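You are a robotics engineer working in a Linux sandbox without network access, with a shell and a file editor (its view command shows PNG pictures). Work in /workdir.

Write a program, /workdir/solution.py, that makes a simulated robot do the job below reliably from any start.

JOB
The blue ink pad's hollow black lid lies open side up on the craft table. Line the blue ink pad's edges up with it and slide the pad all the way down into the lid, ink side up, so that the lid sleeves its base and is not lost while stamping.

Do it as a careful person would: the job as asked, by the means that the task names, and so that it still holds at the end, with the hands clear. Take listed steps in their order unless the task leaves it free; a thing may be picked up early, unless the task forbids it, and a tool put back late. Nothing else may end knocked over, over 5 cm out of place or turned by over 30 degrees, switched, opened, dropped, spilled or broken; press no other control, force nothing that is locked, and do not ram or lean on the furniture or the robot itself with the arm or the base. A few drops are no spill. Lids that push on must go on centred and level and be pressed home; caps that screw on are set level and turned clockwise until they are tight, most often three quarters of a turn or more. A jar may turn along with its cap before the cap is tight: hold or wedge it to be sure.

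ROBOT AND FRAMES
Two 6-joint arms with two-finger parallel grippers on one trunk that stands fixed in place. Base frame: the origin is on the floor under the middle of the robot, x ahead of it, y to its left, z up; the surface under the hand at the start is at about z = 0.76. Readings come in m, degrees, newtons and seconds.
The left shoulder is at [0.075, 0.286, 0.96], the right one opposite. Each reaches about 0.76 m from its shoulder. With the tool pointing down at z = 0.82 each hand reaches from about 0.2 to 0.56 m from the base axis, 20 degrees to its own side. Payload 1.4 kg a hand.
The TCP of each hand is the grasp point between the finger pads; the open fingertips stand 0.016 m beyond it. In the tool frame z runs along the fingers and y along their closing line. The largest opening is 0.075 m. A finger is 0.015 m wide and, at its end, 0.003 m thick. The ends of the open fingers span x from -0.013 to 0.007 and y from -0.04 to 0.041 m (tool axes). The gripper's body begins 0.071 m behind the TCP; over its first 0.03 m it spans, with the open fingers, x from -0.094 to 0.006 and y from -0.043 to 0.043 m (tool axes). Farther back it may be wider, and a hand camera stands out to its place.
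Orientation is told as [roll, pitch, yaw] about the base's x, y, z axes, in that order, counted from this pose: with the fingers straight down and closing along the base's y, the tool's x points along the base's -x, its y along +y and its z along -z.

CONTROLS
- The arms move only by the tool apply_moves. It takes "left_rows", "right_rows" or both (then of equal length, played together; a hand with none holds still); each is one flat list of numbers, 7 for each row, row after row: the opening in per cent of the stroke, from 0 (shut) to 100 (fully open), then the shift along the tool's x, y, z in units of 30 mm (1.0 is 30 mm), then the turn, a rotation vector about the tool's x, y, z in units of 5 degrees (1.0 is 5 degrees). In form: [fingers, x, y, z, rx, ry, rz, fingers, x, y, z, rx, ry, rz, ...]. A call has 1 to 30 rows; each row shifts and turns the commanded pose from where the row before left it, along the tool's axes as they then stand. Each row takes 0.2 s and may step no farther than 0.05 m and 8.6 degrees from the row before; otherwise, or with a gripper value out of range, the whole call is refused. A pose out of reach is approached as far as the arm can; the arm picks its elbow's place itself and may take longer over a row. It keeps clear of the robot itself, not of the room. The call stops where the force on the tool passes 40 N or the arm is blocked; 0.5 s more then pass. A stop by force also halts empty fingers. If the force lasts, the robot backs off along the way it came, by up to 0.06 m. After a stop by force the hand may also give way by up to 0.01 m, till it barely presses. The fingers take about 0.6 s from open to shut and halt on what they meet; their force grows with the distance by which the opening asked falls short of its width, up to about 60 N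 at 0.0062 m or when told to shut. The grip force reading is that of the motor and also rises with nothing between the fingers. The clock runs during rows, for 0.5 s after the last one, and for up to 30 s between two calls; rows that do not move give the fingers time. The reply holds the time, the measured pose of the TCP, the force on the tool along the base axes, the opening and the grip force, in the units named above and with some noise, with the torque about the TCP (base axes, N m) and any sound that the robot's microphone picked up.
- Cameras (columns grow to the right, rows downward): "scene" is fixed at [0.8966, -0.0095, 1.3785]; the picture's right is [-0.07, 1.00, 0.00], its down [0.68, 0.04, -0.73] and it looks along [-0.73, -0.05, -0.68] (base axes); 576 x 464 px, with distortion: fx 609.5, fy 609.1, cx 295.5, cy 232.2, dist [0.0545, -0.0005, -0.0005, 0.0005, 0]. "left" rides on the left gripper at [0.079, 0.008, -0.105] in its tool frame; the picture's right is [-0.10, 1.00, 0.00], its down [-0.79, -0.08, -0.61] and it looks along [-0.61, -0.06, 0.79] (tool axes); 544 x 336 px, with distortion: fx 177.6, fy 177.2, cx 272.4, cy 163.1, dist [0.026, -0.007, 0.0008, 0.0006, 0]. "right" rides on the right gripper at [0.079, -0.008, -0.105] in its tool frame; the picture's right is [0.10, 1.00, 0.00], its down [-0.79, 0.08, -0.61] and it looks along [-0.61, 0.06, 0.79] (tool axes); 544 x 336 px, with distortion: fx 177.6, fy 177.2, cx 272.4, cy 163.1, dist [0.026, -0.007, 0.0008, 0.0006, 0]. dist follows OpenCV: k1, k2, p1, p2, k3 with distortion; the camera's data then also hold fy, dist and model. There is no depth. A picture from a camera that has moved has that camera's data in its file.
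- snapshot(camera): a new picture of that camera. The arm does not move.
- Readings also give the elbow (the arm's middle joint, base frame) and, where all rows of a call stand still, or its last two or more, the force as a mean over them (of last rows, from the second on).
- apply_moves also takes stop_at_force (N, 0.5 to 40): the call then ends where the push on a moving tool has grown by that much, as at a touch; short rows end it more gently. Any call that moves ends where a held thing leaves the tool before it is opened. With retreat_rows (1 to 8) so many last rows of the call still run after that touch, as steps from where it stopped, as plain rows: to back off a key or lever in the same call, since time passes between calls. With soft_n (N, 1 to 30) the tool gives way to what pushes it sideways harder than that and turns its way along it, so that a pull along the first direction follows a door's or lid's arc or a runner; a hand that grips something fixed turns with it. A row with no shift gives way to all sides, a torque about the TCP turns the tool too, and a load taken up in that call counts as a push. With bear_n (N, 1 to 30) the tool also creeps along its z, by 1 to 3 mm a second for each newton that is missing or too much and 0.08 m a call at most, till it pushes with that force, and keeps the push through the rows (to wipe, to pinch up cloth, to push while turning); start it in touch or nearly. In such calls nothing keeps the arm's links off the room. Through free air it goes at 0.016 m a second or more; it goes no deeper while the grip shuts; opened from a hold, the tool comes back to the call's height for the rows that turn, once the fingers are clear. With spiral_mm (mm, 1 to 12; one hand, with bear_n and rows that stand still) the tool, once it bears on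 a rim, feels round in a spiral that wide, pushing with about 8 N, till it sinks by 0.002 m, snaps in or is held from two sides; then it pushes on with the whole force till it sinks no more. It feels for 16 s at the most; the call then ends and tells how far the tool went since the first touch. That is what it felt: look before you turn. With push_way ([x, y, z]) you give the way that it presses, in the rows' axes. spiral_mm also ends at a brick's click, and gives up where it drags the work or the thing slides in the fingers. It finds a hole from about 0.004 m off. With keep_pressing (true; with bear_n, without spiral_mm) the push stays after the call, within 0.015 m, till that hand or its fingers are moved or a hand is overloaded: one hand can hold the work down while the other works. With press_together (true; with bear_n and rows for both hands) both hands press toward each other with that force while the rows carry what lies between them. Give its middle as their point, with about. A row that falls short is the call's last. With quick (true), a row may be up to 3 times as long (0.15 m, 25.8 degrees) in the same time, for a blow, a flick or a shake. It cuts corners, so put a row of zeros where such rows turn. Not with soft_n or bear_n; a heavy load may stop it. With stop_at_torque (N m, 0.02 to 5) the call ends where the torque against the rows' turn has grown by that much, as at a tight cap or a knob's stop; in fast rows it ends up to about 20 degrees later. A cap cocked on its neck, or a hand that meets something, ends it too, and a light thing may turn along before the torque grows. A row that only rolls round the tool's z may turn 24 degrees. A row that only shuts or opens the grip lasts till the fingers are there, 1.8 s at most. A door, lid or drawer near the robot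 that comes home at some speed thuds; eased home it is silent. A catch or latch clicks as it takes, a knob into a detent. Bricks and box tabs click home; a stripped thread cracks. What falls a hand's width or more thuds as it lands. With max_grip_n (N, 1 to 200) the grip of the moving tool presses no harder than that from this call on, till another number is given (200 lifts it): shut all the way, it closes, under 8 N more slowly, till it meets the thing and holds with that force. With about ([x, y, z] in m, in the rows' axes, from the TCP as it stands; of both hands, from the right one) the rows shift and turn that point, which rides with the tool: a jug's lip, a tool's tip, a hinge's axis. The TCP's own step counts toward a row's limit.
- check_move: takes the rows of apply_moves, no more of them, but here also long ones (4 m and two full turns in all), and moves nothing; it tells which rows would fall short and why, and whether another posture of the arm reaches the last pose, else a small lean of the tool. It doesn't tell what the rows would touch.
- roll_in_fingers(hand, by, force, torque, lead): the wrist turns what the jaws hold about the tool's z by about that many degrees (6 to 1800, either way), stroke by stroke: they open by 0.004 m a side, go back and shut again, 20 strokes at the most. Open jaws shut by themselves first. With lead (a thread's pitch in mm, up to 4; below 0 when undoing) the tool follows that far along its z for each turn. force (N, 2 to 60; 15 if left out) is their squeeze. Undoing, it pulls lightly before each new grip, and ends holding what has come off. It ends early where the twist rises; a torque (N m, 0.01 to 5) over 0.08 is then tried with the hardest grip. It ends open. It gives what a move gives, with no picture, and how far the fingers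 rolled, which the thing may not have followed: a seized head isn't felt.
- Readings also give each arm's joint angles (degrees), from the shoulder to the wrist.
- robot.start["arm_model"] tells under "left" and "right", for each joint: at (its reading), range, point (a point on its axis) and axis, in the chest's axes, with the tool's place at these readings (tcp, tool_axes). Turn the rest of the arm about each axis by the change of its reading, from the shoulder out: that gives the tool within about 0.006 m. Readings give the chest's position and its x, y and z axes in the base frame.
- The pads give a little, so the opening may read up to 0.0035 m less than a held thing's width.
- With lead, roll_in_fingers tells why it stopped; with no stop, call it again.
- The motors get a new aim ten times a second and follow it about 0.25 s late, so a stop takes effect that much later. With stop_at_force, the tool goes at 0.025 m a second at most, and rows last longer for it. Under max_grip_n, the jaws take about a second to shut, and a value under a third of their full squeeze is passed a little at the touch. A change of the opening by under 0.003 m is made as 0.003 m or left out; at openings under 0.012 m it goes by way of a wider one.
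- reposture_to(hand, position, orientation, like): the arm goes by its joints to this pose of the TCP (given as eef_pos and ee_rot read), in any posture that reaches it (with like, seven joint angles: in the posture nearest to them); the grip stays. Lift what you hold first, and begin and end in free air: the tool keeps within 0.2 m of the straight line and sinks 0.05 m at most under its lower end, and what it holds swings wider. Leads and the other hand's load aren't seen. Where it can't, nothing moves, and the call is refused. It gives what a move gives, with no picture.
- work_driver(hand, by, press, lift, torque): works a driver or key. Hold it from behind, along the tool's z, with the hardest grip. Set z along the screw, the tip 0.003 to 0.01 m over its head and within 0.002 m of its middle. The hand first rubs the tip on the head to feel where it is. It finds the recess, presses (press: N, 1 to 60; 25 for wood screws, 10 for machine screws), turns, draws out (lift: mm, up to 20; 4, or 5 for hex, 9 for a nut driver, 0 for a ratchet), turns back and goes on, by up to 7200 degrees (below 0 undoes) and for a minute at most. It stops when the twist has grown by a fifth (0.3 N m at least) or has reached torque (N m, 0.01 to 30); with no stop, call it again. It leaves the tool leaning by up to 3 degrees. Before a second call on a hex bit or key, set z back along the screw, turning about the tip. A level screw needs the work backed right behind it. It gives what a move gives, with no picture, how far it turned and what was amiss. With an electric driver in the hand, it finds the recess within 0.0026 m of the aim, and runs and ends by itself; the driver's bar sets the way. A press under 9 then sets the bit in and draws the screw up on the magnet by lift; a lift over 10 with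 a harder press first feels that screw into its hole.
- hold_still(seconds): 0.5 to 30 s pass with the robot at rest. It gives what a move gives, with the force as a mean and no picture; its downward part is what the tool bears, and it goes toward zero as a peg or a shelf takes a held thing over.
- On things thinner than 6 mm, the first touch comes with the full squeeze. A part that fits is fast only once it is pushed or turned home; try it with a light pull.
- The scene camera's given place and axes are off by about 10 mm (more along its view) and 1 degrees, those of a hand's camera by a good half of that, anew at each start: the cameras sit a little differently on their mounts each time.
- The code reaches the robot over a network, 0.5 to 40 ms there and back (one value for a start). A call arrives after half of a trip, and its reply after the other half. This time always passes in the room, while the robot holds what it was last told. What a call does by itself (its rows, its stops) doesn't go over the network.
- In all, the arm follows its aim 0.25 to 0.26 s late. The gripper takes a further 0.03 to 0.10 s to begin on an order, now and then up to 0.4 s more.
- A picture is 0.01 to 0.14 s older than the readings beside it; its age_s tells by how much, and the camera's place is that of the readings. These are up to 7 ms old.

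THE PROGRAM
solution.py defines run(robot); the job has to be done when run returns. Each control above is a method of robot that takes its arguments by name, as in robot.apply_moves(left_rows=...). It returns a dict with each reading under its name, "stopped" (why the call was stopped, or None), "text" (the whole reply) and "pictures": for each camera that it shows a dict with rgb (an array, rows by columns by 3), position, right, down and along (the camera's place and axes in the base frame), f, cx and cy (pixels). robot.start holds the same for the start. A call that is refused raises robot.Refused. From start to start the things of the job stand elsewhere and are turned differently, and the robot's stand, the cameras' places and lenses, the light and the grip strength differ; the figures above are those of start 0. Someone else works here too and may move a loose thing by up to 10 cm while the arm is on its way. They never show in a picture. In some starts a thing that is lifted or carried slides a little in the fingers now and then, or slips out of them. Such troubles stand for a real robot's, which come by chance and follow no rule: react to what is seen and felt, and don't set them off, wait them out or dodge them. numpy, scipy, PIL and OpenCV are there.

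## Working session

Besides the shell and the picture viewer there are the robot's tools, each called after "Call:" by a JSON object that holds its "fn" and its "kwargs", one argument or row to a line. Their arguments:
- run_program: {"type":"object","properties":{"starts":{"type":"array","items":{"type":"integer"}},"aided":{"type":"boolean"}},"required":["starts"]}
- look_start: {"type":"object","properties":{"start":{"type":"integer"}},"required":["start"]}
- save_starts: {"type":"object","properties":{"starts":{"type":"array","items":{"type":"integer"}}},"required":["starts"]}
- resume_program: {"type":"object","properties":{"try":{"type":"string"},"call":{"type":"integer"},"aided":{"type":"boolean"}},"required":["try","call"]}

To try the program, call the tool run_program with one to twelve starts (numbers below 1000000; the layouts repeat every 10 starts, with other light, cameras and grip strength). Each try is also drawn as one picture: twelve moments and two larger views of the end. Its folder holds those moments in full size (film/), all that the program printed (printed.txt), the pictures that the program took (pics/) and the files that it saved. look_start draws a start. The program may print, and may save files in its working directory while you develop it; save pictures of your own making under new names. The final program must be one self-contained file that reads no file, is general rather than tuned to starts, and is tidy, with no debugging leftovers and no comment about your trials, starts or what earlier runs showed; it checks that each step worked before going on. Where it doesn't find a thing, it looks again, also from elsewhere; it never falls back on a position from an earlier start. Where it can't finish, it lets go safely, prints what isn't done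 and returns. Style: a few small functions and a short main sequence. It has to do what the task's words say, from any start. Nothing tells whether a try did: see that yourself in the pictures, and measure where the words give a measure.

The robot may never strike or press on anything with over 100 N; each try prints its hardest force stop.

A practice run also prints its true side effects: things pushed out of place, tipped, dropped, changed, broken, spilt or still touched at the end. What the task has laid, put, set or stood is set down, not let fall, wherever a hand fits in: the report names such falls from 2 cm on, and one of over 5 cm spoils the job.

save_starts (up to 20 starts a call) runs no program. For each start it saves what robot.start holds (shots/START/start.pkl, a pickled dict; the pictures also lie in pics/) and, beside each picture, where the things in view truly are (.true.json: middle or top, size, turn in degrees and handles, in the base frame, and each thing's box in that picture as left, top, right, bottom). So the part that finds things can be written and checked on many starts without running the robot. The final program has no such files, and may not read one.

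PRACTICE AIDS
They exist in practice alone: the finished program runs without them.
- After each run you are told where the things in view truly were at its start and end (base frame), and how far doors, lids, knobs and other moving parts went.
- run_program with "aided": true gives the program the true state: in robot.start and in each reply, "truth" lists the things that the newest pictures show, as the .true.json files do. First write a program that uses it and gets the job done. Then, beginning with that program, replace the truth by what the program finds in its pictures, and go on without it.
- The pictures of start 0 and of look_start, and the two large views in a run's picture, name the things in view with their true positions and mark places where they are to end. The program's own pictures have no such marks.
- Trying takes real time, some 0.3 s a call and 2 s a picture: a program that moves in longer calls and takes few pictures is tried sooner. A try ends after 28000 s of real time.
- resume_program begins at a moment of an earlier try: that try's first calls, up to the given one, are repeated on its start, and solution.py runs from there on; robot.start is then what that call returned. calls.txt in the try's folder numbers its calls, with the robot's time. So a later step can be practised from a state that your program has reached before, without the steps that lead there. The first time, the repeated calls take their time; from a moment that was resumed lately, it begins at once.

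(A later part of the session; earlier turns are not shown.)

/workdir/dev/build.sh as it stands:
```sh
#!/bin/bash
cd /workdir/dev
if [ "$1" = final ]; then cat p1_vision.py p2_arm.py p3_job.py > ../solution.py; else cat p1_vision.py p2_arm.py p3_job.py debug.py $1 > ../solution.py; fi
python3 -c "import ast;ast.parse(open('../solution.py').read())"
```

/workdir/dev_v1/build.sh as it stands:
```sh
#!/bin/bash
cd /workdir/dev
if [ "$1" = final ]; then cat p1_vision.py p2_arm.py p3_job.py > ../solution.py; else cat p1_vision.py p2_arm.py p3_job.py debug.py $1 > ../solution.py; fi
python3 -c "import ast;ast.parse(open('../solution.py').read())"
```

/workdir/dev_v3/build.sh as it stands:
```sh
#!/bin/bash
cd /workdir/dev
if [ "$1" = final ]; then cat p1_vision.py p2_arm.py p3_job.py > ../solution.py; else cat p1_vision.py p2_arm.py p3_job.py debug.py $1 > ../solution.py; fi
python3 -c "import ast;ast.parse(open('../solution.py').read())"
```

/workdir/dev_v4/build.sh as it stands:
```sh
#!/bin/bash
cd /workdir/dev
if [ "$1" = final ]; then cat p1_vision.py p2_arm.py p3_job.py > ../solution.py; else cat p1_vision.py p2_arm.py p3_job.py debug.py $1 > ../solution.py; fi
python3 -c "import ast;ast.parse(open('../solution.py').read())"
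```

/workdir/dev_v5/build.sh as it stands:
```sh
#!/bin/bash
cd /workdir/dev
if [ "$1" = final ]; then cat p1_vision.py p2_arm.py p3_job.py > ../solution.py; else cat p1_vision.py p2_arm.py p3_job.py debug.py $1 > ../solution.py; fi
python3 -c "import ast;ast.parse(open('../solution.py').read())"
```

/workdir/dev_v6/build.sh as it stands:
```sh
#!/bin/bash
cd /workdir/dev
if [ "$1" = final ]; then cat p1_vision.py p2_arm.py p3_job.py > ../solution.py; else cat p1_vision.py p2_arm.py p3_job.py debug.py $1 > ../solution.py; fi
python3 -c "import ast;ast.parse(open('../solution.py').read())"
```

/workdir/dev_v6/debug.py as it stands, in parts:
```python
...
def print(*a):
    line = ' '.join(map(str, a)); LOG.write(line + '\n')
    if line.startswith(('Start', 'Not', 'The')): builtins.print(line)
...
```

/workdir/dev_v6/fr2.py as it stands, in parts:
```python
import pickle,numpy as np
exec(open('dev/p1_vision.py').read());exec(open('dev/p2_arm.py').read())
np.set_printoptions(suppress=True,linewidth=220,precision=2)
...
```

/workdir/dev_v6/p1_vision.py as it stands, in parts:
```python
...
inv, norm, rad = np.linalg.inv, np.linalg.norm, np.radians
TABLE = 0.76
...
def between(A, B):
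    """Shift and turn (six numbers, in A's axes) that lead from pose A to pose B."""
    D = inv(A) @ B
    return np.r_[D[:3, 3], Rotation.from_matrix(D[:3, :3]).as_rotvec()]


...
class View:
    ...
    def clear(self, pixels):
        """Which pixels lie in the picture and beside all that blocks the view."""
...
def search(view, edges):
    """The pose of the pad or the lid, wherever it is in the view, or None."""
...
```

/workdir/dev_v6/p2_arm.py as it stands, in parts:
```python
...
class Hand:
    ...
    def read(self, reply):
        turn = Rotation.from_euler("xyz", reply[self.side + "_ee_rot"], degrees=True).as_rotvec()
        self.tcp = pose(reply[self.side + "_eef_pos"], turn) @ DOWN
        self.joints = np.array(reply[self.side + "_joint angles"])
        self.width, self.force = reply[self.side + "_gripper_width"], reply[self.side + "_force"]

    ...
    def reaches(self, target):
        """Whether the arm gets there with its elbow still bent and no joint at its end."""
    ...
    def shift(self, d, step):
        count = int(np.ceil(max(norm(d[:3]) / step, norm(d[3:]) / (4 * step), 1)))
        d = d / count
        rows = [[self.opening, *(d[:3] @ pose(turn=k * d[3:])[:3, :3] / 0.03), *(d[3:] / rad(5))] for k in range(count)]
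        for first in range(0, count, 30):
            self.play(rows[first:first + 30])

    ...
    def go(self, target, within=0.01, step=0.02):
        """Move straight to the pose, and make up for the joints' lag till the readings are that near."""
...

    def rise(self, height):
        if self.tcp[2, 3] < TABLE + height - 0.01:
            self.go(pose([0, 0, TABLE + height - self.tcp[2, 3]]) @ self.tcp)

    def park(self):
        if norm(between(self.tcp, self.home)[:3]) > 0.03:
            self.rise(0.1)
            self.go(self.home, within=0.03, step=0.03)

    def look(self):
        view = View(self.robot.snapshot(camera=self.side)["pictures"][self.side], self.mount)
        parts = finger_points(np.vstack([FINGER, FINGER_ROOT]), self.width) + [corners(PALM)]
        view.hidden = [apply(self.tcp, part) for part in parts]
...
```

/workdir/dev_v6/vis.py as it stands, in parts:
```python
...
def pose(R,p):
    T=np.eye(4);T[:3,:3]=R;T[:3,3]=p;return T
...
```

```bash
cd /workdir && dev/build.sh final && md5sum solution.py
```

```text
eca70f08df7c23b0c6e127b0e80a4e20  solution.py
```

```bash
cd /workdir && python3 - <<'E'
p='dev/p2_arm.py';s=open(p).read()
old="""    def rise(self, height):
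        if self.tcp[2, 3] < TABLE + height - 0.01:
            self.go(pose([0, 0, TABLE + height - self.tcp[2, 3]]) @ self.tcp)
"""
new='''    def rise(self, height):
        """Lift the tool to this height over the table; where that would stretch the arm, draw it in once clear."""
        if self.tcp[2, 3] > TABLE + height - 0.01:
            return
        top = pose([0, 0, TABLE + height - self.tcp[2, 3]]) @ self.tcp
        if not self.reaches(top):
            if self.tcp[2, 3] < TABLE + 0.05:
                self.shift(between(self.tcp, pose([0, 0, 0.018]) @ self.tcp), 0.02)
            inward = (self.shoulder - top[:3, 3]) * [1, 1, 0]
            top = pose(0.04 * inward / norm(inward)) @ top
        self.go(top)
'''
assert old in s; s=s.replace(old,new)
open(p,'w').write(s)
E
dev/build.sh
```

```text
(no output)
```

Call:
{"fn": "resume_program", "kwargs": {
  "try": "032_start5754",
  "call": 72,
  "aided": true
}}

```text
start 5754: the program ran to its end; ended at 139 s after 31 calls; force stops 0; side effects: none; picture: runs/037_start5754/film.png
truly, at the start (base frame, m): ink pad middle [0.41, -0.042, 0.767], turned -135.0 degrees; ink pad lid middle [0.53, 0.05, 0.765], turned -105.0 degrees; fine paint brush middle [0.492, -0.317, 0.763], turned -41.0 degrees; thin paint brush middle [0.5, -0.337, 0.764], turned -38.0 degrees; medium paint brush middle [0.52, -0.33, 0.765], turned -45.0 degrees; thick paint brush middle [0.494, -0.357, 0.766], turned -30.0 degrees; narrow brush towel middle [0.523, -0.342, 0.76], its own corners [[0.468, -0.234, 0.76], [0.413, -0.291, 0.76], [0.578, -0.45, 0.762], [0.633, -0.392, 0.761]], 100% lying open; practice card middle [0.601, -0.191, 0.76], turned -131.0 degrees; bottom-edge tape strip middle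 [0.36, -0.459, 0.764], turned -121.0 degrees; left-edge tape strip middle [0.449, -0.45, 0.764], turned 149.0 degrees; white wax crayon middle [0.418, -0.482, 0.768], turned 48.0 degrees; watercolour card middle [0.419, -0.496, 0.764], turned -121.0 degrees; large craft mat middle [0.41, -0.499, 0.761], turned -133.0 degrees; small craft mat middle [0.421, -0.497, 0.762], turned -121.0 degrees; flat greeting card middle [0.686, -0.078, 0.76], turned -138.0 degrees
truly, at the end (base frame, m): ink pad middle [0.527, 0.047, 0.768], turned -106.0 degrees; ink pad lid middle [0.527, 0.048, 0.765], turned -106.0 degrees; bottom-edge tape strip middle [0.36, -0.459, 0.764], turned -121.0 degrees; white wax crayon middle [0.418, -0.482, 0.768], turned 48.0 degrees; crimson paint pan middle [0.24, -0.57, 0.766], turned -146.0 degrees; large craft mat middle [0.41, -0.499, 0.761], turned -133.0 degrees; watercolour card middle [0.419, -0.496, 0.764], turned -121.0 degrees; mixing flap middle [0.175, -0.558, 0.771], turned to 180.0 degrees (shut 0.0, open 180.0); small craft mat middle [0.421, -0.497, 0.762], turned -121.0 degrees; left-edge tape strip middle [0.449, -0.45, 0.764], turned 149.0 degrees; right-edge tape strip middle [0.392, -0.543, 0.764], turned 149.0 degrees; dark violet paint pan middle [0.223, -0.582, 0.766], turned -146.0 degrees; teal paint pan middle [0.259, -0.6, 0.766], turned -146.0 degrees; orange pan of yellow paint middle [0.207, -0.592, 0.766], turned -146.0 degrees; ochre paint pan middle [0.242, -0.611, 0.766], turned -146.0 degrees; pink paint pan middle [0.189, -0.605, 0.766], turned -146.0 degrees
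truly, parts that move: mixing flap turns from 0 (shut) to 180 (open) degrees: 180 at the start, 180 to 180 on the way, 180 at the end
The pad is seated in its lid.
```

Call:
{"fn": "resume_program", "kwargs": {
  "try": "032_start5754",
  "call": 75,
  "aided": true
}}

```text
start 5754: the program ran to its end; ended at 144 s after 29 calls; force stops 0; side effects: none; picture: runs/038_start5754/film.png
truly, at the start (base frame, m): ink pad middle [0.41, -0.042, 0.767], turned -135.0 degrees; ink pad lid middle [0.53, 0.05, 0.765], turned -105.0 degrees; fine paint brush middle [0.492, -0.317, 0.763], turned -41.0 degrees; thin paint brush middle [0.5, -0.337, 0.764], turned -38.0 degrees; medium paint brush middle [0.52, -0.33, 0.765], turned -45.0 degrees; thick paint brush middle [0.494, -0.357, 0.766], turned -30.0 degrees; narrow brush towel middle [0.523, -0.342, 0.76], its own corners [[0.468, -0.234, 0.76], [0.413, -0.291, 0.76], [0.578, -0.45, 0.762], [0.633, -0.392, 0.761]], 100% lying open; practice card middle [0.601, -0.191, 0.76], turned -131.0 degrees; bottom-edge tape strip middle [0.36, -0.459, 0.764], turned -121.0 degrees; left-edge tape strip middle [0.449, -0.45, 0.764], turned 149.0 degrees; white wax crayon middle [0.418, -0.482, 0.768], turned 48.0 degrees; watercolour card middle [0.419, -0.496, 0.764], turned -121.0 degrees; large craft mat middle [0.41, -0.499, 0.761], turned -133.0 degrees; small craft mat middle [0.421, -0.497, 0.762], turned -121.0 degrees; flat greeting card middle [0.686, -0.078, 0.76], turned -138.0 degrees
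truly, at the end (base frame, m): ink pad middle [0.527, 0.047, 0.768], turned -105.0 degrees; ink pad lid middle [0.527, 0.048, 0.765], turned -106.0 degrees; bottom-edge tape strip middle [0.36, -0.459, 0.764], turned -121.0 degrees; white wax crayon middle [0.418, -0.482, 0.768], turned 48.0 degrees; crimson paint pan middle [0.24, -0.57, 0.766], turned -146.0 degrees; large craft mat middle [0.41, -0.499, 0.761], turned -133.0 degrees; mixing flap middle [0.175, -0.558, 0.771], turned to 180.0 degrees (shut 0.0, open 180.0); watercolour card middle [0.419, -0.496, 0.764], turned -121.0 degrees; small craft mat middle [0.421, -0.497, 0.762], turned -121.0 degrees; left-edge tape strip middle [0.449, -0.45, 0.764], turned 149.0 degrees; dark violet paint pan middle [0.223, -0.582, 0.766], turned -146.0 degrees; right-edge tape strip middle [0.392, -0.543, 0.764], turned 149.0 degrees; teal paint pan middle [0.259, -0.6, 0.766], turned -146.0 degrees; orange pan of yellow paint middle [0.207, -0.592, 0.766], turned -146.0 degrees; ochre paint pan middle [0.242, -0.611, 0.766], turned -146.0 degrees; pink paint pan middle [0.189, -0.605, 0.766], turned -146.0 degrees
truly, parts that move: mixing flap turns from 0 (shut) to 180 (open) degrees: 180 at the start, 180 to 180 on the way, 180 at the end
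The pad is seated in its lid.
```

```bash
cd /workdir && for r in 037 038; do python3 dev/lg.py ${r}_start5754 -g | cut -c1-190; echo; done; python3 - <<'E'
import re,glob,numpy as np
for f in sorted(glob.glob('runs/0[123]*/log.txt')):
    e=[(float(m[1]),l[:70]) for l in open(f) if (m:=re.search(r'elbow ([\d.]+)',l))]
    if e and min(e)[0]<33: print(f,min(e))
E
```

```text
#4 t 74.8 go right [0.4951 0.0287 0.86 ] x3 err [5.3 4.4 2.3] [-0.8 1.4 0.3] F [-5.1, -3.4, -1.8] w 0.075 elbow 55.0
#5 t 78.8 go right [ 0.28 -0.4 0.98] x1 err [-1.7 1.7 2.3] [-1. -0.2 -0. ] F [-0.9, 1.4, -2.6] w 0.075 elbow 102.6
#7 t 85.3 go left [0.4 0.05 0.93] x1 err [ 4.4 1. -5. ] [ 1. -0.7 0.2] F [-8.8, 6.7, -2.7] w 0.075 elbow 56.7
#9 t 88.6 go left [0.28 0.4 0.98] x1 err [-2.6 -1.3 -1. ] [-0.8 0.4 -0.1] F [0.9, 0.2, -0.6] w 0.075 elbow 101.6
#10 t 94.1 go right [ 0.4 -0.05 0.93] x1 err [ 2.7 -2.7 -7.4] [-0.8 -0.8 -0.3] F [-7.7, -5.6, -1.7] w 0.075 elbow 55.7
#12 t 97.2 go right [ 0.28 -0.4 0.98] x1 err [-1.3 0.6 0.3] [1.1 0.6 0.3] F [0.0, 0.6, -1.3] w 0.075 elbow 102.1
#13 t 101.6 go left [0.33 0.16 0.93] x1 err [ 5.9 0.7 -1.3] [-0.2 0.2 0. ] F [-6.1, 3.5, -2.0] w 0.075 elbow 98.1
#15 t 104.0 go left [0.28 0.4 0.98] x1 err [-3.7 -1.6 -0.4] [-0.2 0. -0.1] F [-1.3, -1.3, -1.2] w 0.075 elbow 101.6
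#16 t 108.6 go right [ 0.33 -0.16 0.93] x1 err [ 1.1 0.7 -4.5] [ 0.1 -0.5 0. ] F [-0.8, 0.1, 0.8] w 0.075 elbow 96.8
#18 t 110.9 go right [ 0.28 -0.4 0.98] x1 err [1.7 1.4 4. ] [0.4 0.9 0.1] F [-1.5, 0.3, -4.4] w 0.075 elbow 103.2
#19 t 115.9 go left [0.46 0.16 0.93] x1 err [-1.3 0.9 -5.7] [ 0.6 -0.8 0.1] F [-9.1, 3.1, -2.9] w 0.075 elbow 48.7
#21 t 118.6 go left [0.28 0.4 0.98] x1 err [-1.7 0.8 0.4] [-0.2 0.2 -0.1] F [2.5, 0.4, 0.4] w 0.075 elbow 101.9
#23 t 124.3 go right [ 0.46 -0.16 0.93] x2 err [-1.8 0.3 0.6] [-0.1 -0.5 -0.1] F [0.7, -1.1, -0.6] w 0.075 elbow 49.0
#25 t 127.0 go right [ 0.28 -0.4 0.98] x1 err [ 6.8 1.9 -8.8] [0.5 1.7 0.4] F [4.4, -0.8, 1.4] w 0.075 elbow 101.0
25 choose False left [518.7  34.4 755.5] [-0.5 -0.1 75.6] [518.7  34.4 755.5] [-0.5 -0.1 75.6] [  0.    4.1 -21.7] [ 11.8 -11.8  89.4] 
#26 t 133.4 go left [0.4991 0.0397 0.8351] x1 err [ 4.4 -2.9 -5.3] [ 0.4 -0.1 0.2] F [-9.0, 5.4, -0.2] w 0.075 elbow 57.0
#28 t 134.2 go left [0.4991 0.0397 0.8351] x1 err [-1.4 -2.5 -0.2] [ 0.3 -0.1 0.1] F [-8.1, 4.8, -1.1] w 0.075 elbow 53.6
29 inside True [-0.8 -1.   1.3] [-1.  -0.5  0.3] t 134.2 TRUE d(-1,-0) low 1 t0 dy0 lid[527  48]
#30 t 135.5 go left [0.4997 0.037 0.86 ] x1 err [1.5 1.5 2.9] [-0.1 0.4 -0. ] F [-5.3, 3.6, -1.1] w 0.075 elbow 49.1
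#31 t 139.0 go left [0.28 0.4 0.98] x1 err [ 0.1 -1. 2.5] [ 0. 0.4 -0.3] F [2.6, 0.5, -0.9] w 0.075 elbow 102.7
31 The pad is seated in its lid. 

#2 t 78.1 go right [0.4696 0.0103 0.86 ] x2 err [ 0.8 1.3 -0.8] [-0.5 0.9 0.2] F [12.5, 8.6, 0.1] w 0.075 elbow 52.9
#3 t 81.8 go right [ 0.28 -0.4 0.98] x1 err [-1.2 -0.5 8.8] [-2.2 -1.6 0.1] F [-1.1, 2.1, -2.8] w 0.075 elbow 104.3
#5 t 89.0 go left [0.4 0.05 0.93] x1 err [ 2.1 1.5 -1.7] [ 0.7 -0.1 0. ] F [-10.3, 6.6, -2.4] w 0.075 elbow 55.3
#7 t 92.1 go left [0.28 0.4 0.98] x1 err [-2.5 -0.5 -0.5] [-0.6 0.3 -0.2] F [1.1, 0.0, -1.3] w 0.075 elbow 101.8
#8 t 97.9 go right [ 0.4 -0.05 0.93] x1 err [ 3.2 -2.2 -5.1] [ 0.1 -0.6 0. ] F [-8.9, -6.2, -2.4] w 0.075 elbow 54.8
#10 t 101.0 go right [ 0.28 -0.4 0.98] x1 err [-2.5 -0.8 2.7] [ 0.8 0.7 -0. ] F [-1.7, 1.7, -2.8] w 0.075 elbow 102.2
#11 t 105.5 go left [0.33 0.16 0.93] x1 err [ 6.6 -1. -0.3] [0.2 0. 0.5] F [-2.6, 2.4, -0.3] w 0.075 elbow 98.5
#13 t 107.9 go left [0.28 0.4 0.98] x1 err [-2.9 -1.6 -3. ] [-0.6 -0.1 -0.2] F [-5.3, -2.7, -3.6] w 0.075 elbow 101.5
#14 t 112.7 go right [ 0.33 -0.16 0.93] x1 err [ 1.4 1.2 -4.9] [ 0.1 -0.1 -0.2] F [-2.7, -3.1, -1.6] w 0.075 elbow 96.4
#16 t 115.0 go right [ 0.28 -0.4 0.98] x1 err [1.1 1.1 4.2] [ 0.2 -0. -0.1] F [-1.1, 0.4, -2.5] w 0.075 elbow 103.7
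#17 t 120.1 go left [0.46 0.16 0.93] x1 err [-2.3 3.1 -4.1] [ 0.5 -0.7 0. ] F [-11.7, 4.8, -2.1] w 0.075 elbow 48.3
#19 t 122.9 go left [0.28 0.4 0.98] x1 err [-0.9 -0.3 0.8] [-0.3 0.5 -0.2] F [3.7, -0.5, 2.2] w 0.075 elbow 102.1
#21 t 129.0 go right [ 0.46 -0.16 0.93] x2 err [-4.7 0.8 0. ] [-0.4 -1. -0. ] F [7.9, 3.1, 0.1] w 0.075 elbow 48.2
#23 t 131.8 go right [ 0.28 -0.4 0.98] x1 err [ 8.1 -0.6 -13.6] [1. 2.5 0.4] F [6.5, -1.7, 3.2] w 0.075 elbow 99.5
23 choose False left [519.   34.6 755.7] [-0.5 -0.2 75.7] [519.   34.6 755.7] [-0.5 -0.2 75.7] [  0.    4.1 -21.7] [ 11.8 -11.8  89.4] 
#24 t 138.2 go left [0.4993 0.0399 0.8352] x1 err [ 2.8 -4.4 -7.4] [ 0.7 -0.2 0.2] F [-4.6, 2.8, -0.4] w 0.075 elbow 56.4
#26 t 139.0 go left [0.4993 0.0399 0.8352] x1 err [-0.1 -1.8 0.3] [ 0.2 -0.3 -0. ] F [-8.1, 5.9, 0.4] w 0.075 elbow 54.8
27 inside True [-0.6 -1.2  1.3] [-1.  -0.5  0.4] t 139.0 TRUE d(-1,-0) low 1 t0 dy1 lid[527  48]
#28 t 140.2 go left [0.499 0.0381 0.86 ] x1 err [-0.5 0.1 2.2] [-0.1 0.2 -0.1] F [-8.7, 5.7, -1.3] w 0.075 elbow 49.6
#29 t 143.7 go left [0.28 0.4 0.98] x1 err [-1.3 -0.8 1.1] [-0.2 1. -0.4] F [-0.6, -0.7, -3.0] w 0.075 elbow 101.7
29 The pad is seated in its lid. 

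runs/013_start29/log.txt (26.0, '#8 t 17.6 go left [0.5318 0.0519 0.8406] x5 err [-0.3 -1.9  2.9] [0.3 ')
runs/014_start29/log.txt (32.5, '#70 t 68.8 go left [0.6278 0.1325 0.84  ] x1 err [-0.1 -0.5 -3.2] [ 0.')
runs/015_start7/log.txt (31.3, '#66 t 63.8 go left [0.5369 0.0536 0.8522] x1 err [ 0.8 -2.6 -7.5] [0.8')
runs/016_start4/log.txt (32.1, '#112 t 119.5 go left [0.5275 0.0576 0.8541] x1 err [ 2.1 -3.3 -6.6] [0')
runs/016_start49/log.txt (20.6, '#116 t 156.3 go left [0.6384 0.1555 0.84  ] x1 err [-0.9  0.5  1.4] [ ')
runs/016_start59/log.txt (25.8, '#65 t 73.0 go left [0.641  0.1536 0.84  ] x1 err [ 0.6 -0.7  1.3] [-0.')
runs/017_start1/log.txt (0.6, '#340 t 321.6 go right [ 0.6187 -0.0469  0.8266] x2 err [ 0.4 -0.7  0.8')
runs/017_start38/log.txt (14.0, '#117 t 108.8 go right [ 0.5289 -0.0876  0.84  ] x1 err [-2.1  1.8 -3.6')
runs/017_start49/log.txt (29.3, '#80 t 99.5 go left [0.6377 0.1577 0.84  ] x2 err [0.7 3.4 3.3] [-0.3 -')
runs/017_start69/log.txt (21.0, '#109 t 101.2 go left [0.6012 0.1635 0.8463] x4 err [2.7 0.3 2.9] [-0. ')
runs/017_start79/log.txt (30.2, '#10 t 19.7 go left [0.5257 0.0537 0.8677] x3 err [-1.7 -5.6 -2.2] [-0.')
runs/018_start49/log.txt (21.1, '#173 t 181.3 go left [0.6044 0.0881 0.84  ] x1 err [-1.5  0.2 -7.2] [ ')
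runs/019_start33/log.txt (23.4, '#52 t 50.5 go left [0.5664 0.0655 0.84  ] x1 err [ 0.1 -0.7  0.3] [ 0.')
runs/019_start40/log.txt (29.3, '#285 t 256.0 go right [ 0.5134 -0.0384  0.84  ] x2 err [-2.2 -2.9 -6.4')
runs/020_start33/log.txt (23.5, '#48 t 50.4 go left [0.5671 0.0667 0.84  ] x1 err [-0.1  0.1  0.2] [0.6')
runs/020_start36/log.txt (32.4, '#36 t 42.8 go left [ 0.3695 -0.1068  0.86  ] x1 err [ 0.4 -0.1 -3.3] [')
runs/020_start99/log.txt (29.7, '#104 t 124.5 go left [0.5978 0.1755 0.84  ] x1 err [ 1.7  0.7 -3.1] [-')
runs/021_start50/log.txt (17.5, '#60 draw [4.  1.2] 3.6 dq [ 0.2  1.5  0.  -3.1  1.3  0.5  0.6] elbow 1')
runs/023_start109/log.txt (27.7, '#67 t 62.4 go left [0.6268 0.1584 0.84  ] x4 err [-0.3 -2.9  4.6] [0.2')
runs/024_start109/log.txt (32.4, '#61 t 58.2 go left [0.6313 0.1621 0.84  ] x1 err [-0.2  5.  -5.4] [-1.')
runs/024_start20/log.txt (29.7, '#59 t 59.7 go right [ 0.5255 -0.0279  0.84  ] x2 err [-1.  -2.3 -4. ] ')
runs/030_start209/log.txt (31.3, '#228 t 249.4 go left [0.6409 0.1901 0.84  ] x1 err [ 0.6  2.3 -1.5] [-')
runs/031_start209/log.txt (32.7, '#102 t 111.6 go left [0.6318 0.1578 0.84  ] x1 err [ 1.2  1.4 -1.3] [-')
```

```bash
cd /workdir && python3 dev/lg.py 021_start50 -g | sed -n '/grip 0/,$p' | cut -c1-190; python3 - <<'E'
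import re,glob,numpy as np
for f in sorted(glob.glob('runs/0[23]*/log.txt')):
    e=[float(m[1]) for l in open(f) if ' draw ' in l and (m:=re.search(r'elbow ([\d.]+)',l))]
    if e and min(e)<42: print(f,e)
E
```

```text
23 grip 0 0.0671 35.4 
#26 t 27.9 go right [ 0.4093 -0.1171 0.8024] x2 err [-1.3 -0.3 0. ] [-0.3 0.8 0.1] F [4.0, 3.2, -3.1] w 0.0671 elbow 95.0
#29 t 33.7 go right [0.4429 0.0009 0.8151] x3 err [0.4 0.3 1.4] [ 0.4 -0.5 -0.4] F [2.1, 1.9, 1.8] w 0.0671 elbow 75.8
30 True gaps [0.7 -79.5] depth -19.2 lean 0 P [0.2 82.8 38.2] [-5.2 -6. 1.9] H [3.2 0.1 -21.1] [-0.1 -9.9 0.2] TRUE d(2,90) low 24 t10 dy1 lid[530 -21]
#32 t 36.5 go right [ 0.482 -0.0054 0.8073] x2 err [-1.8 -0.8 -0.4] [-0.1 -0.2 -0. ] F [2.0, 1.3, 0.6] w 0.0671 elbow 60.9
33 True gaps [9.9 -46.7] depth -13.9 lean 0 P [8.3 47.8 31.6] [-6.3 -3.8 -0.5] H [3.5 0.4 -21.3] [-0.1 -9.7 -0.1] TRUE d(9,51) low 19 t11 dy-1 lid[530 -21]
#34 t 38.3 go right [ 0.5129 -0.0167 0.8061] x1 err [ 1.8 -0.4 -0.3] [0.5 0.4 0.1] F [-10.0, -6.9, -0.2] w 0.0671 elbow 51.6
35 True gaps [3.2 -15.1] depth -12.3 lean 0 P [1.6 16.2 29.8] [-7.3 -3. -0.5] H [3.3 0.1 -20.9] [-0.2 -9.8 -0.2] TRUE d(2,18) low 18 t11 dy-1 lid[530 -21]
#36 t 39.6 go right [ 0.5313 -0.022 0.8028] x1 err [-0.1 -0.6 -0.2] [ 0.1 -0.2 0. ] F [-12.0, -7.7, -0.3] w 0.0671 elbow 41.5
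37 True gaps [5. 3.7] depth -7.2 lean 0 P [3.8 -2. 25.1] [-6.8 -3.7 0.2] H [3.3 0.1 -21.2] [-0.3 -9.8 -0.2] TRUE d(4,0) low 15 t11 dy-1 lid[530 -21]
#39 t 41.4 go right [ 0.5319 -0.0233 0.7996] x2 err [0.1 0.6 1.4] [-0.3 0.1 -0.1] F [-5.3, -3.3, 0.5] w 0.0671 elbow 40.1
40 True gaps [3.9 3.3] depth -2.6 lean 0 P [2.7 -1.6 19.8] [-6.3 -3.4 0.2] H [3.5 0.1 -21.3] [-0.4 -9.8 -0.2] TRUE d(3,-0) low 10 t10 dy-1 lid[530 -21]
40 room 7.0 
42 True gaps [5.7 4.4] depth 0.9 lean 0 P [4.3 -3.1 16.9] [-6.7 -3.7 -0.2] H [3.5 0.2 -21.2] [-0.4 -9.9 -0.3] TRUE d(5,-2) low 7 t10 dy-1 lid[530 -21]
#42 draw [3.9 3.3] 7.6 dq [-0.1 0. 0. 0.7 -1.2 -0.1 0.2] elbow 40.8 F [-2.4, -1.5, 3.7]
44 True gaps [6. 4.6] depth 2.4 lean 0 P [4.6 -3.5 16.1] [-7.3 -4.2 -0.2] H [3.2 0.3 -21.5] [-0.5 -9.8 -0.3] TRUE d(5,-2) low 6 t11 dy-1 lid[530 -21]
#44 draw [4. 3.5] 4.1 dq [ 0. -1.1 0. 2.3 -1.8 -0.1 0. ] elbow 43.1 F [5.0, 3.6, 3.7]
46 True gaps [5.5 4.1] depth 2.8 lean 0 P [4.2 -3.1 15.7] [-7.1 -4.3 -0.3] H [3.4 0.1 -21.4] [-0.5 -9.9 -0.3] TRUE d(5,-2) low 6 t10 dy-1 lid[530 -21]
#46 draw [-0.5 -0.5] 0.0 dq [-0.2 0. 0. 0.1 0.1 -0.4 0.1] elbow 43.2 F [7.4, 5.3, 1.5]
48 True gaps [-0.6 1.2] depth 2.0 lean 0 P [-1.2 0.7 12.9] [-5. -1.7 0.8] H [3.4 -0.1 -21.2] [-0.7 -10. -0.3] TRUE d(-1,1) low 6 t8 dy0 lid[523 -25]
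#48 draw [-0.5 -0.5] 0.0 dq [ 0. 0.4 0. -0.4 3.3 0.2 0. ] elbow 42.8 F [-7.8, -3.8, 0.0]
50 True gaps [-0.5 1.2] depth 1.9 lean 0 P [-1.1 0.6 12.4] [-4.7 -1.2 0.8] H [3.5 0.3 -21.2] [-0.7 -9.8 -0.3] TRUE d(-1,2) low 5 t8 dy0 lid[524 -26]
#50 draw [4. 1.2] 3.0 dq [ 0. 1.3 0. -2.5 1.8 0.2 0.5] elbow 40.3 F [-7.2, -5.2, 2.0]
52 True gaps [-0.5 1.2] depth 1.6 lean 0 P [-1.2 0.5 12.1] [-4.5 -0.8 0.7] H [3.1 0.2 -21.3] [-0.8 -10. -0.3] TRUE d(-1,1) low 5 t8 dy0 lid[524 -25]
#52 draw [4. 1.2] 3.1 dq [ 0.2 1.7 0. -3.5 2.1 0.1 0.8] elbow 36.8 F [1.4, 0.6, 2.8]
54 True gaps [-0.4 1.2] depth 1.5 lean 0 P [-1.2 0.5 11.9] [-4.6 -0.4 0.6] H [3.3 -0.2 -21.4] [-0.8 -9.9 -0.3] TRUE d(-1,2) low 4 t8 dy0 lid[526 -25]
#54 draw [4. 1.2] 3.4 dq [ 0.1 1.9 0. -3.7 2.1 0.5 0.8] elbow 33.1 F [5.5, 3.2, 5.5]
56 True gaps [-0.4 1.2] depth 1.5 lean 0 P [-1.1 0.5 11.7] [-4.5 -0.2 0.7] H [3.5 0.4 -21.3] [-0.9 -9.9 -0.4] TRUE d(-1,2) low 4 t8 dy0 lid[528 -24]
#56 draw [4. 1.2] 3.5 dq [ 0.1 2.4 0. -4.7 2.5 0.2 0.7] elbow 28.4 F [-4.9, -4.8, 4.4]
58 True gaps [-0.4 1.2] depth 1.4 lean 0 P [-1.1 0.5 11.8] [-4.8 0. 0.6] H [3.6 -0.1 -21.4] [-0.9 -9.9 -0.3] TRUE d(-0,1) low 4 t8 dy0 lid[530 -22]
#58 draw [4. 1.2] 3.5 dq [ 0.1 3.9 0. -7.8 3.9 0.3 0.9] elbow 20.6 F [-3.1, -1.5, 6.2]
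60 True gaps [-0.5 1.2] depth 1.3 lean 0 P [-1.2 0.5 12.1] [-5.3 0.1 0.6] H [3.3 0.4 -21.5] [-0.9 -10. -0.3] TRUE d(-2,2) low 4 t8 dy0 lid[532 -20]
#60 draw [4. 1.2] 3.6 dq [ 0.2 1.5 0. -3.1 1.3 0.5 0.6] elbow 17.5 F [1.3, 0.3, 6.4]
60 grip 100 0.0749 0.0 
60   !! right hand out of reach, approached as far as the arm can row 1 (row 1: the arm can't take that pose from this posture; short by 0.017 m and 0.0 degrees) 
60   !! right hand out of reach, approached as far as the arm can row 3 (row 3: the arm can't take that pose from this posture; short by 0.017 m and 0.0 degrees) 
60   !! right hand out of reach, approached as far as the arm can row 2 (row 2: the arm can't take that pose from this posture; short by 0.007 m and 0.0 degrees) 
60   !! right hand out of reach, approached as far as the arm can row 2 (row 2: the arm can't take that pose from this posture; short by 0.019 m and 1.0 degrees) 
60   !! right hand out of reach, approached as far as the arm can row 1 (row 1: the arm can't take that pose from this posture; short by 0.009 m and 0.0 degrees) 
#66 t 60.8 go right [ 0.5315 -0.023 0.84 ] x5 err [0.2 3.2 0. ] [ 0.8 -1.7 0.2] F [-3.4, -2.4, 1.2] w 0.0749 elbow 17.8
67 choose False right [534.3 -19.9 761.6] [-0.4  1.2 72.2] [533.8 -19.9 757.2] [-3.  -0.7 71.9] [  6.8   1.1 -21.6] [  2.9 -25.   -0.6] 
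#70 t 65.3 go right [ 0.5216 -0.048 0.8381] x3 err [1. 0.7 0.5] [-0.7 0.5 0. ] F [8.3, 3.7, -0.5] w 0.0749 elbow 60.3
71 inside True [-0.7  0.4  2.4] [ 0.1 -0.4 -0.1] t 65.3 TRUE d(-1,-0) low 1 t0 dy-1 lid[534 -18]
#72 t 66.6 go right [ 0.5208 -0.0485 0.86 ] x1 err [2.7 0.8 4. ] [-0.2 0.2 0.1] F [-1.2, -0.9, -1.9] w 0.0749 elbow 57.5
#73 t 70.2 go right [ 0.28 -0.4 0.98] x1 err [-0.7 0. -0.2] [-1.2 -0.3 -0. ] F [0.8, 0.8, -3.4] w 0.0749 elbow 101.9
73 The pad is seated in its lid. 
runs/020_start33/log.txt [41.2, 43.1, 44.8, 44.7, 44.7]
runs/020_start99/log.txt [38.9, 40.0]
runs/021_start50/log.txt [40.8, 43.1, 43.2, 42.8, 40.3, 36.8, 33.1, 28.4, 20.6, 17.5]
runs/023_start109/log.txt [40.0, 40.5, 35.8, 37.0, 36.8, 36.0, 35.5]
runs/024_start109/log.txt [38.4, 40.4, 39.5, 39.0, 40.4]
runs/024_start20/log.txt [42.8, 42.5, 41.8]
runs/030_start209/log.txt [39.3, 39.0, 38.9, 38.9]
runs/031_start209/log.txt [39.6, 39.6, 39.7]
```

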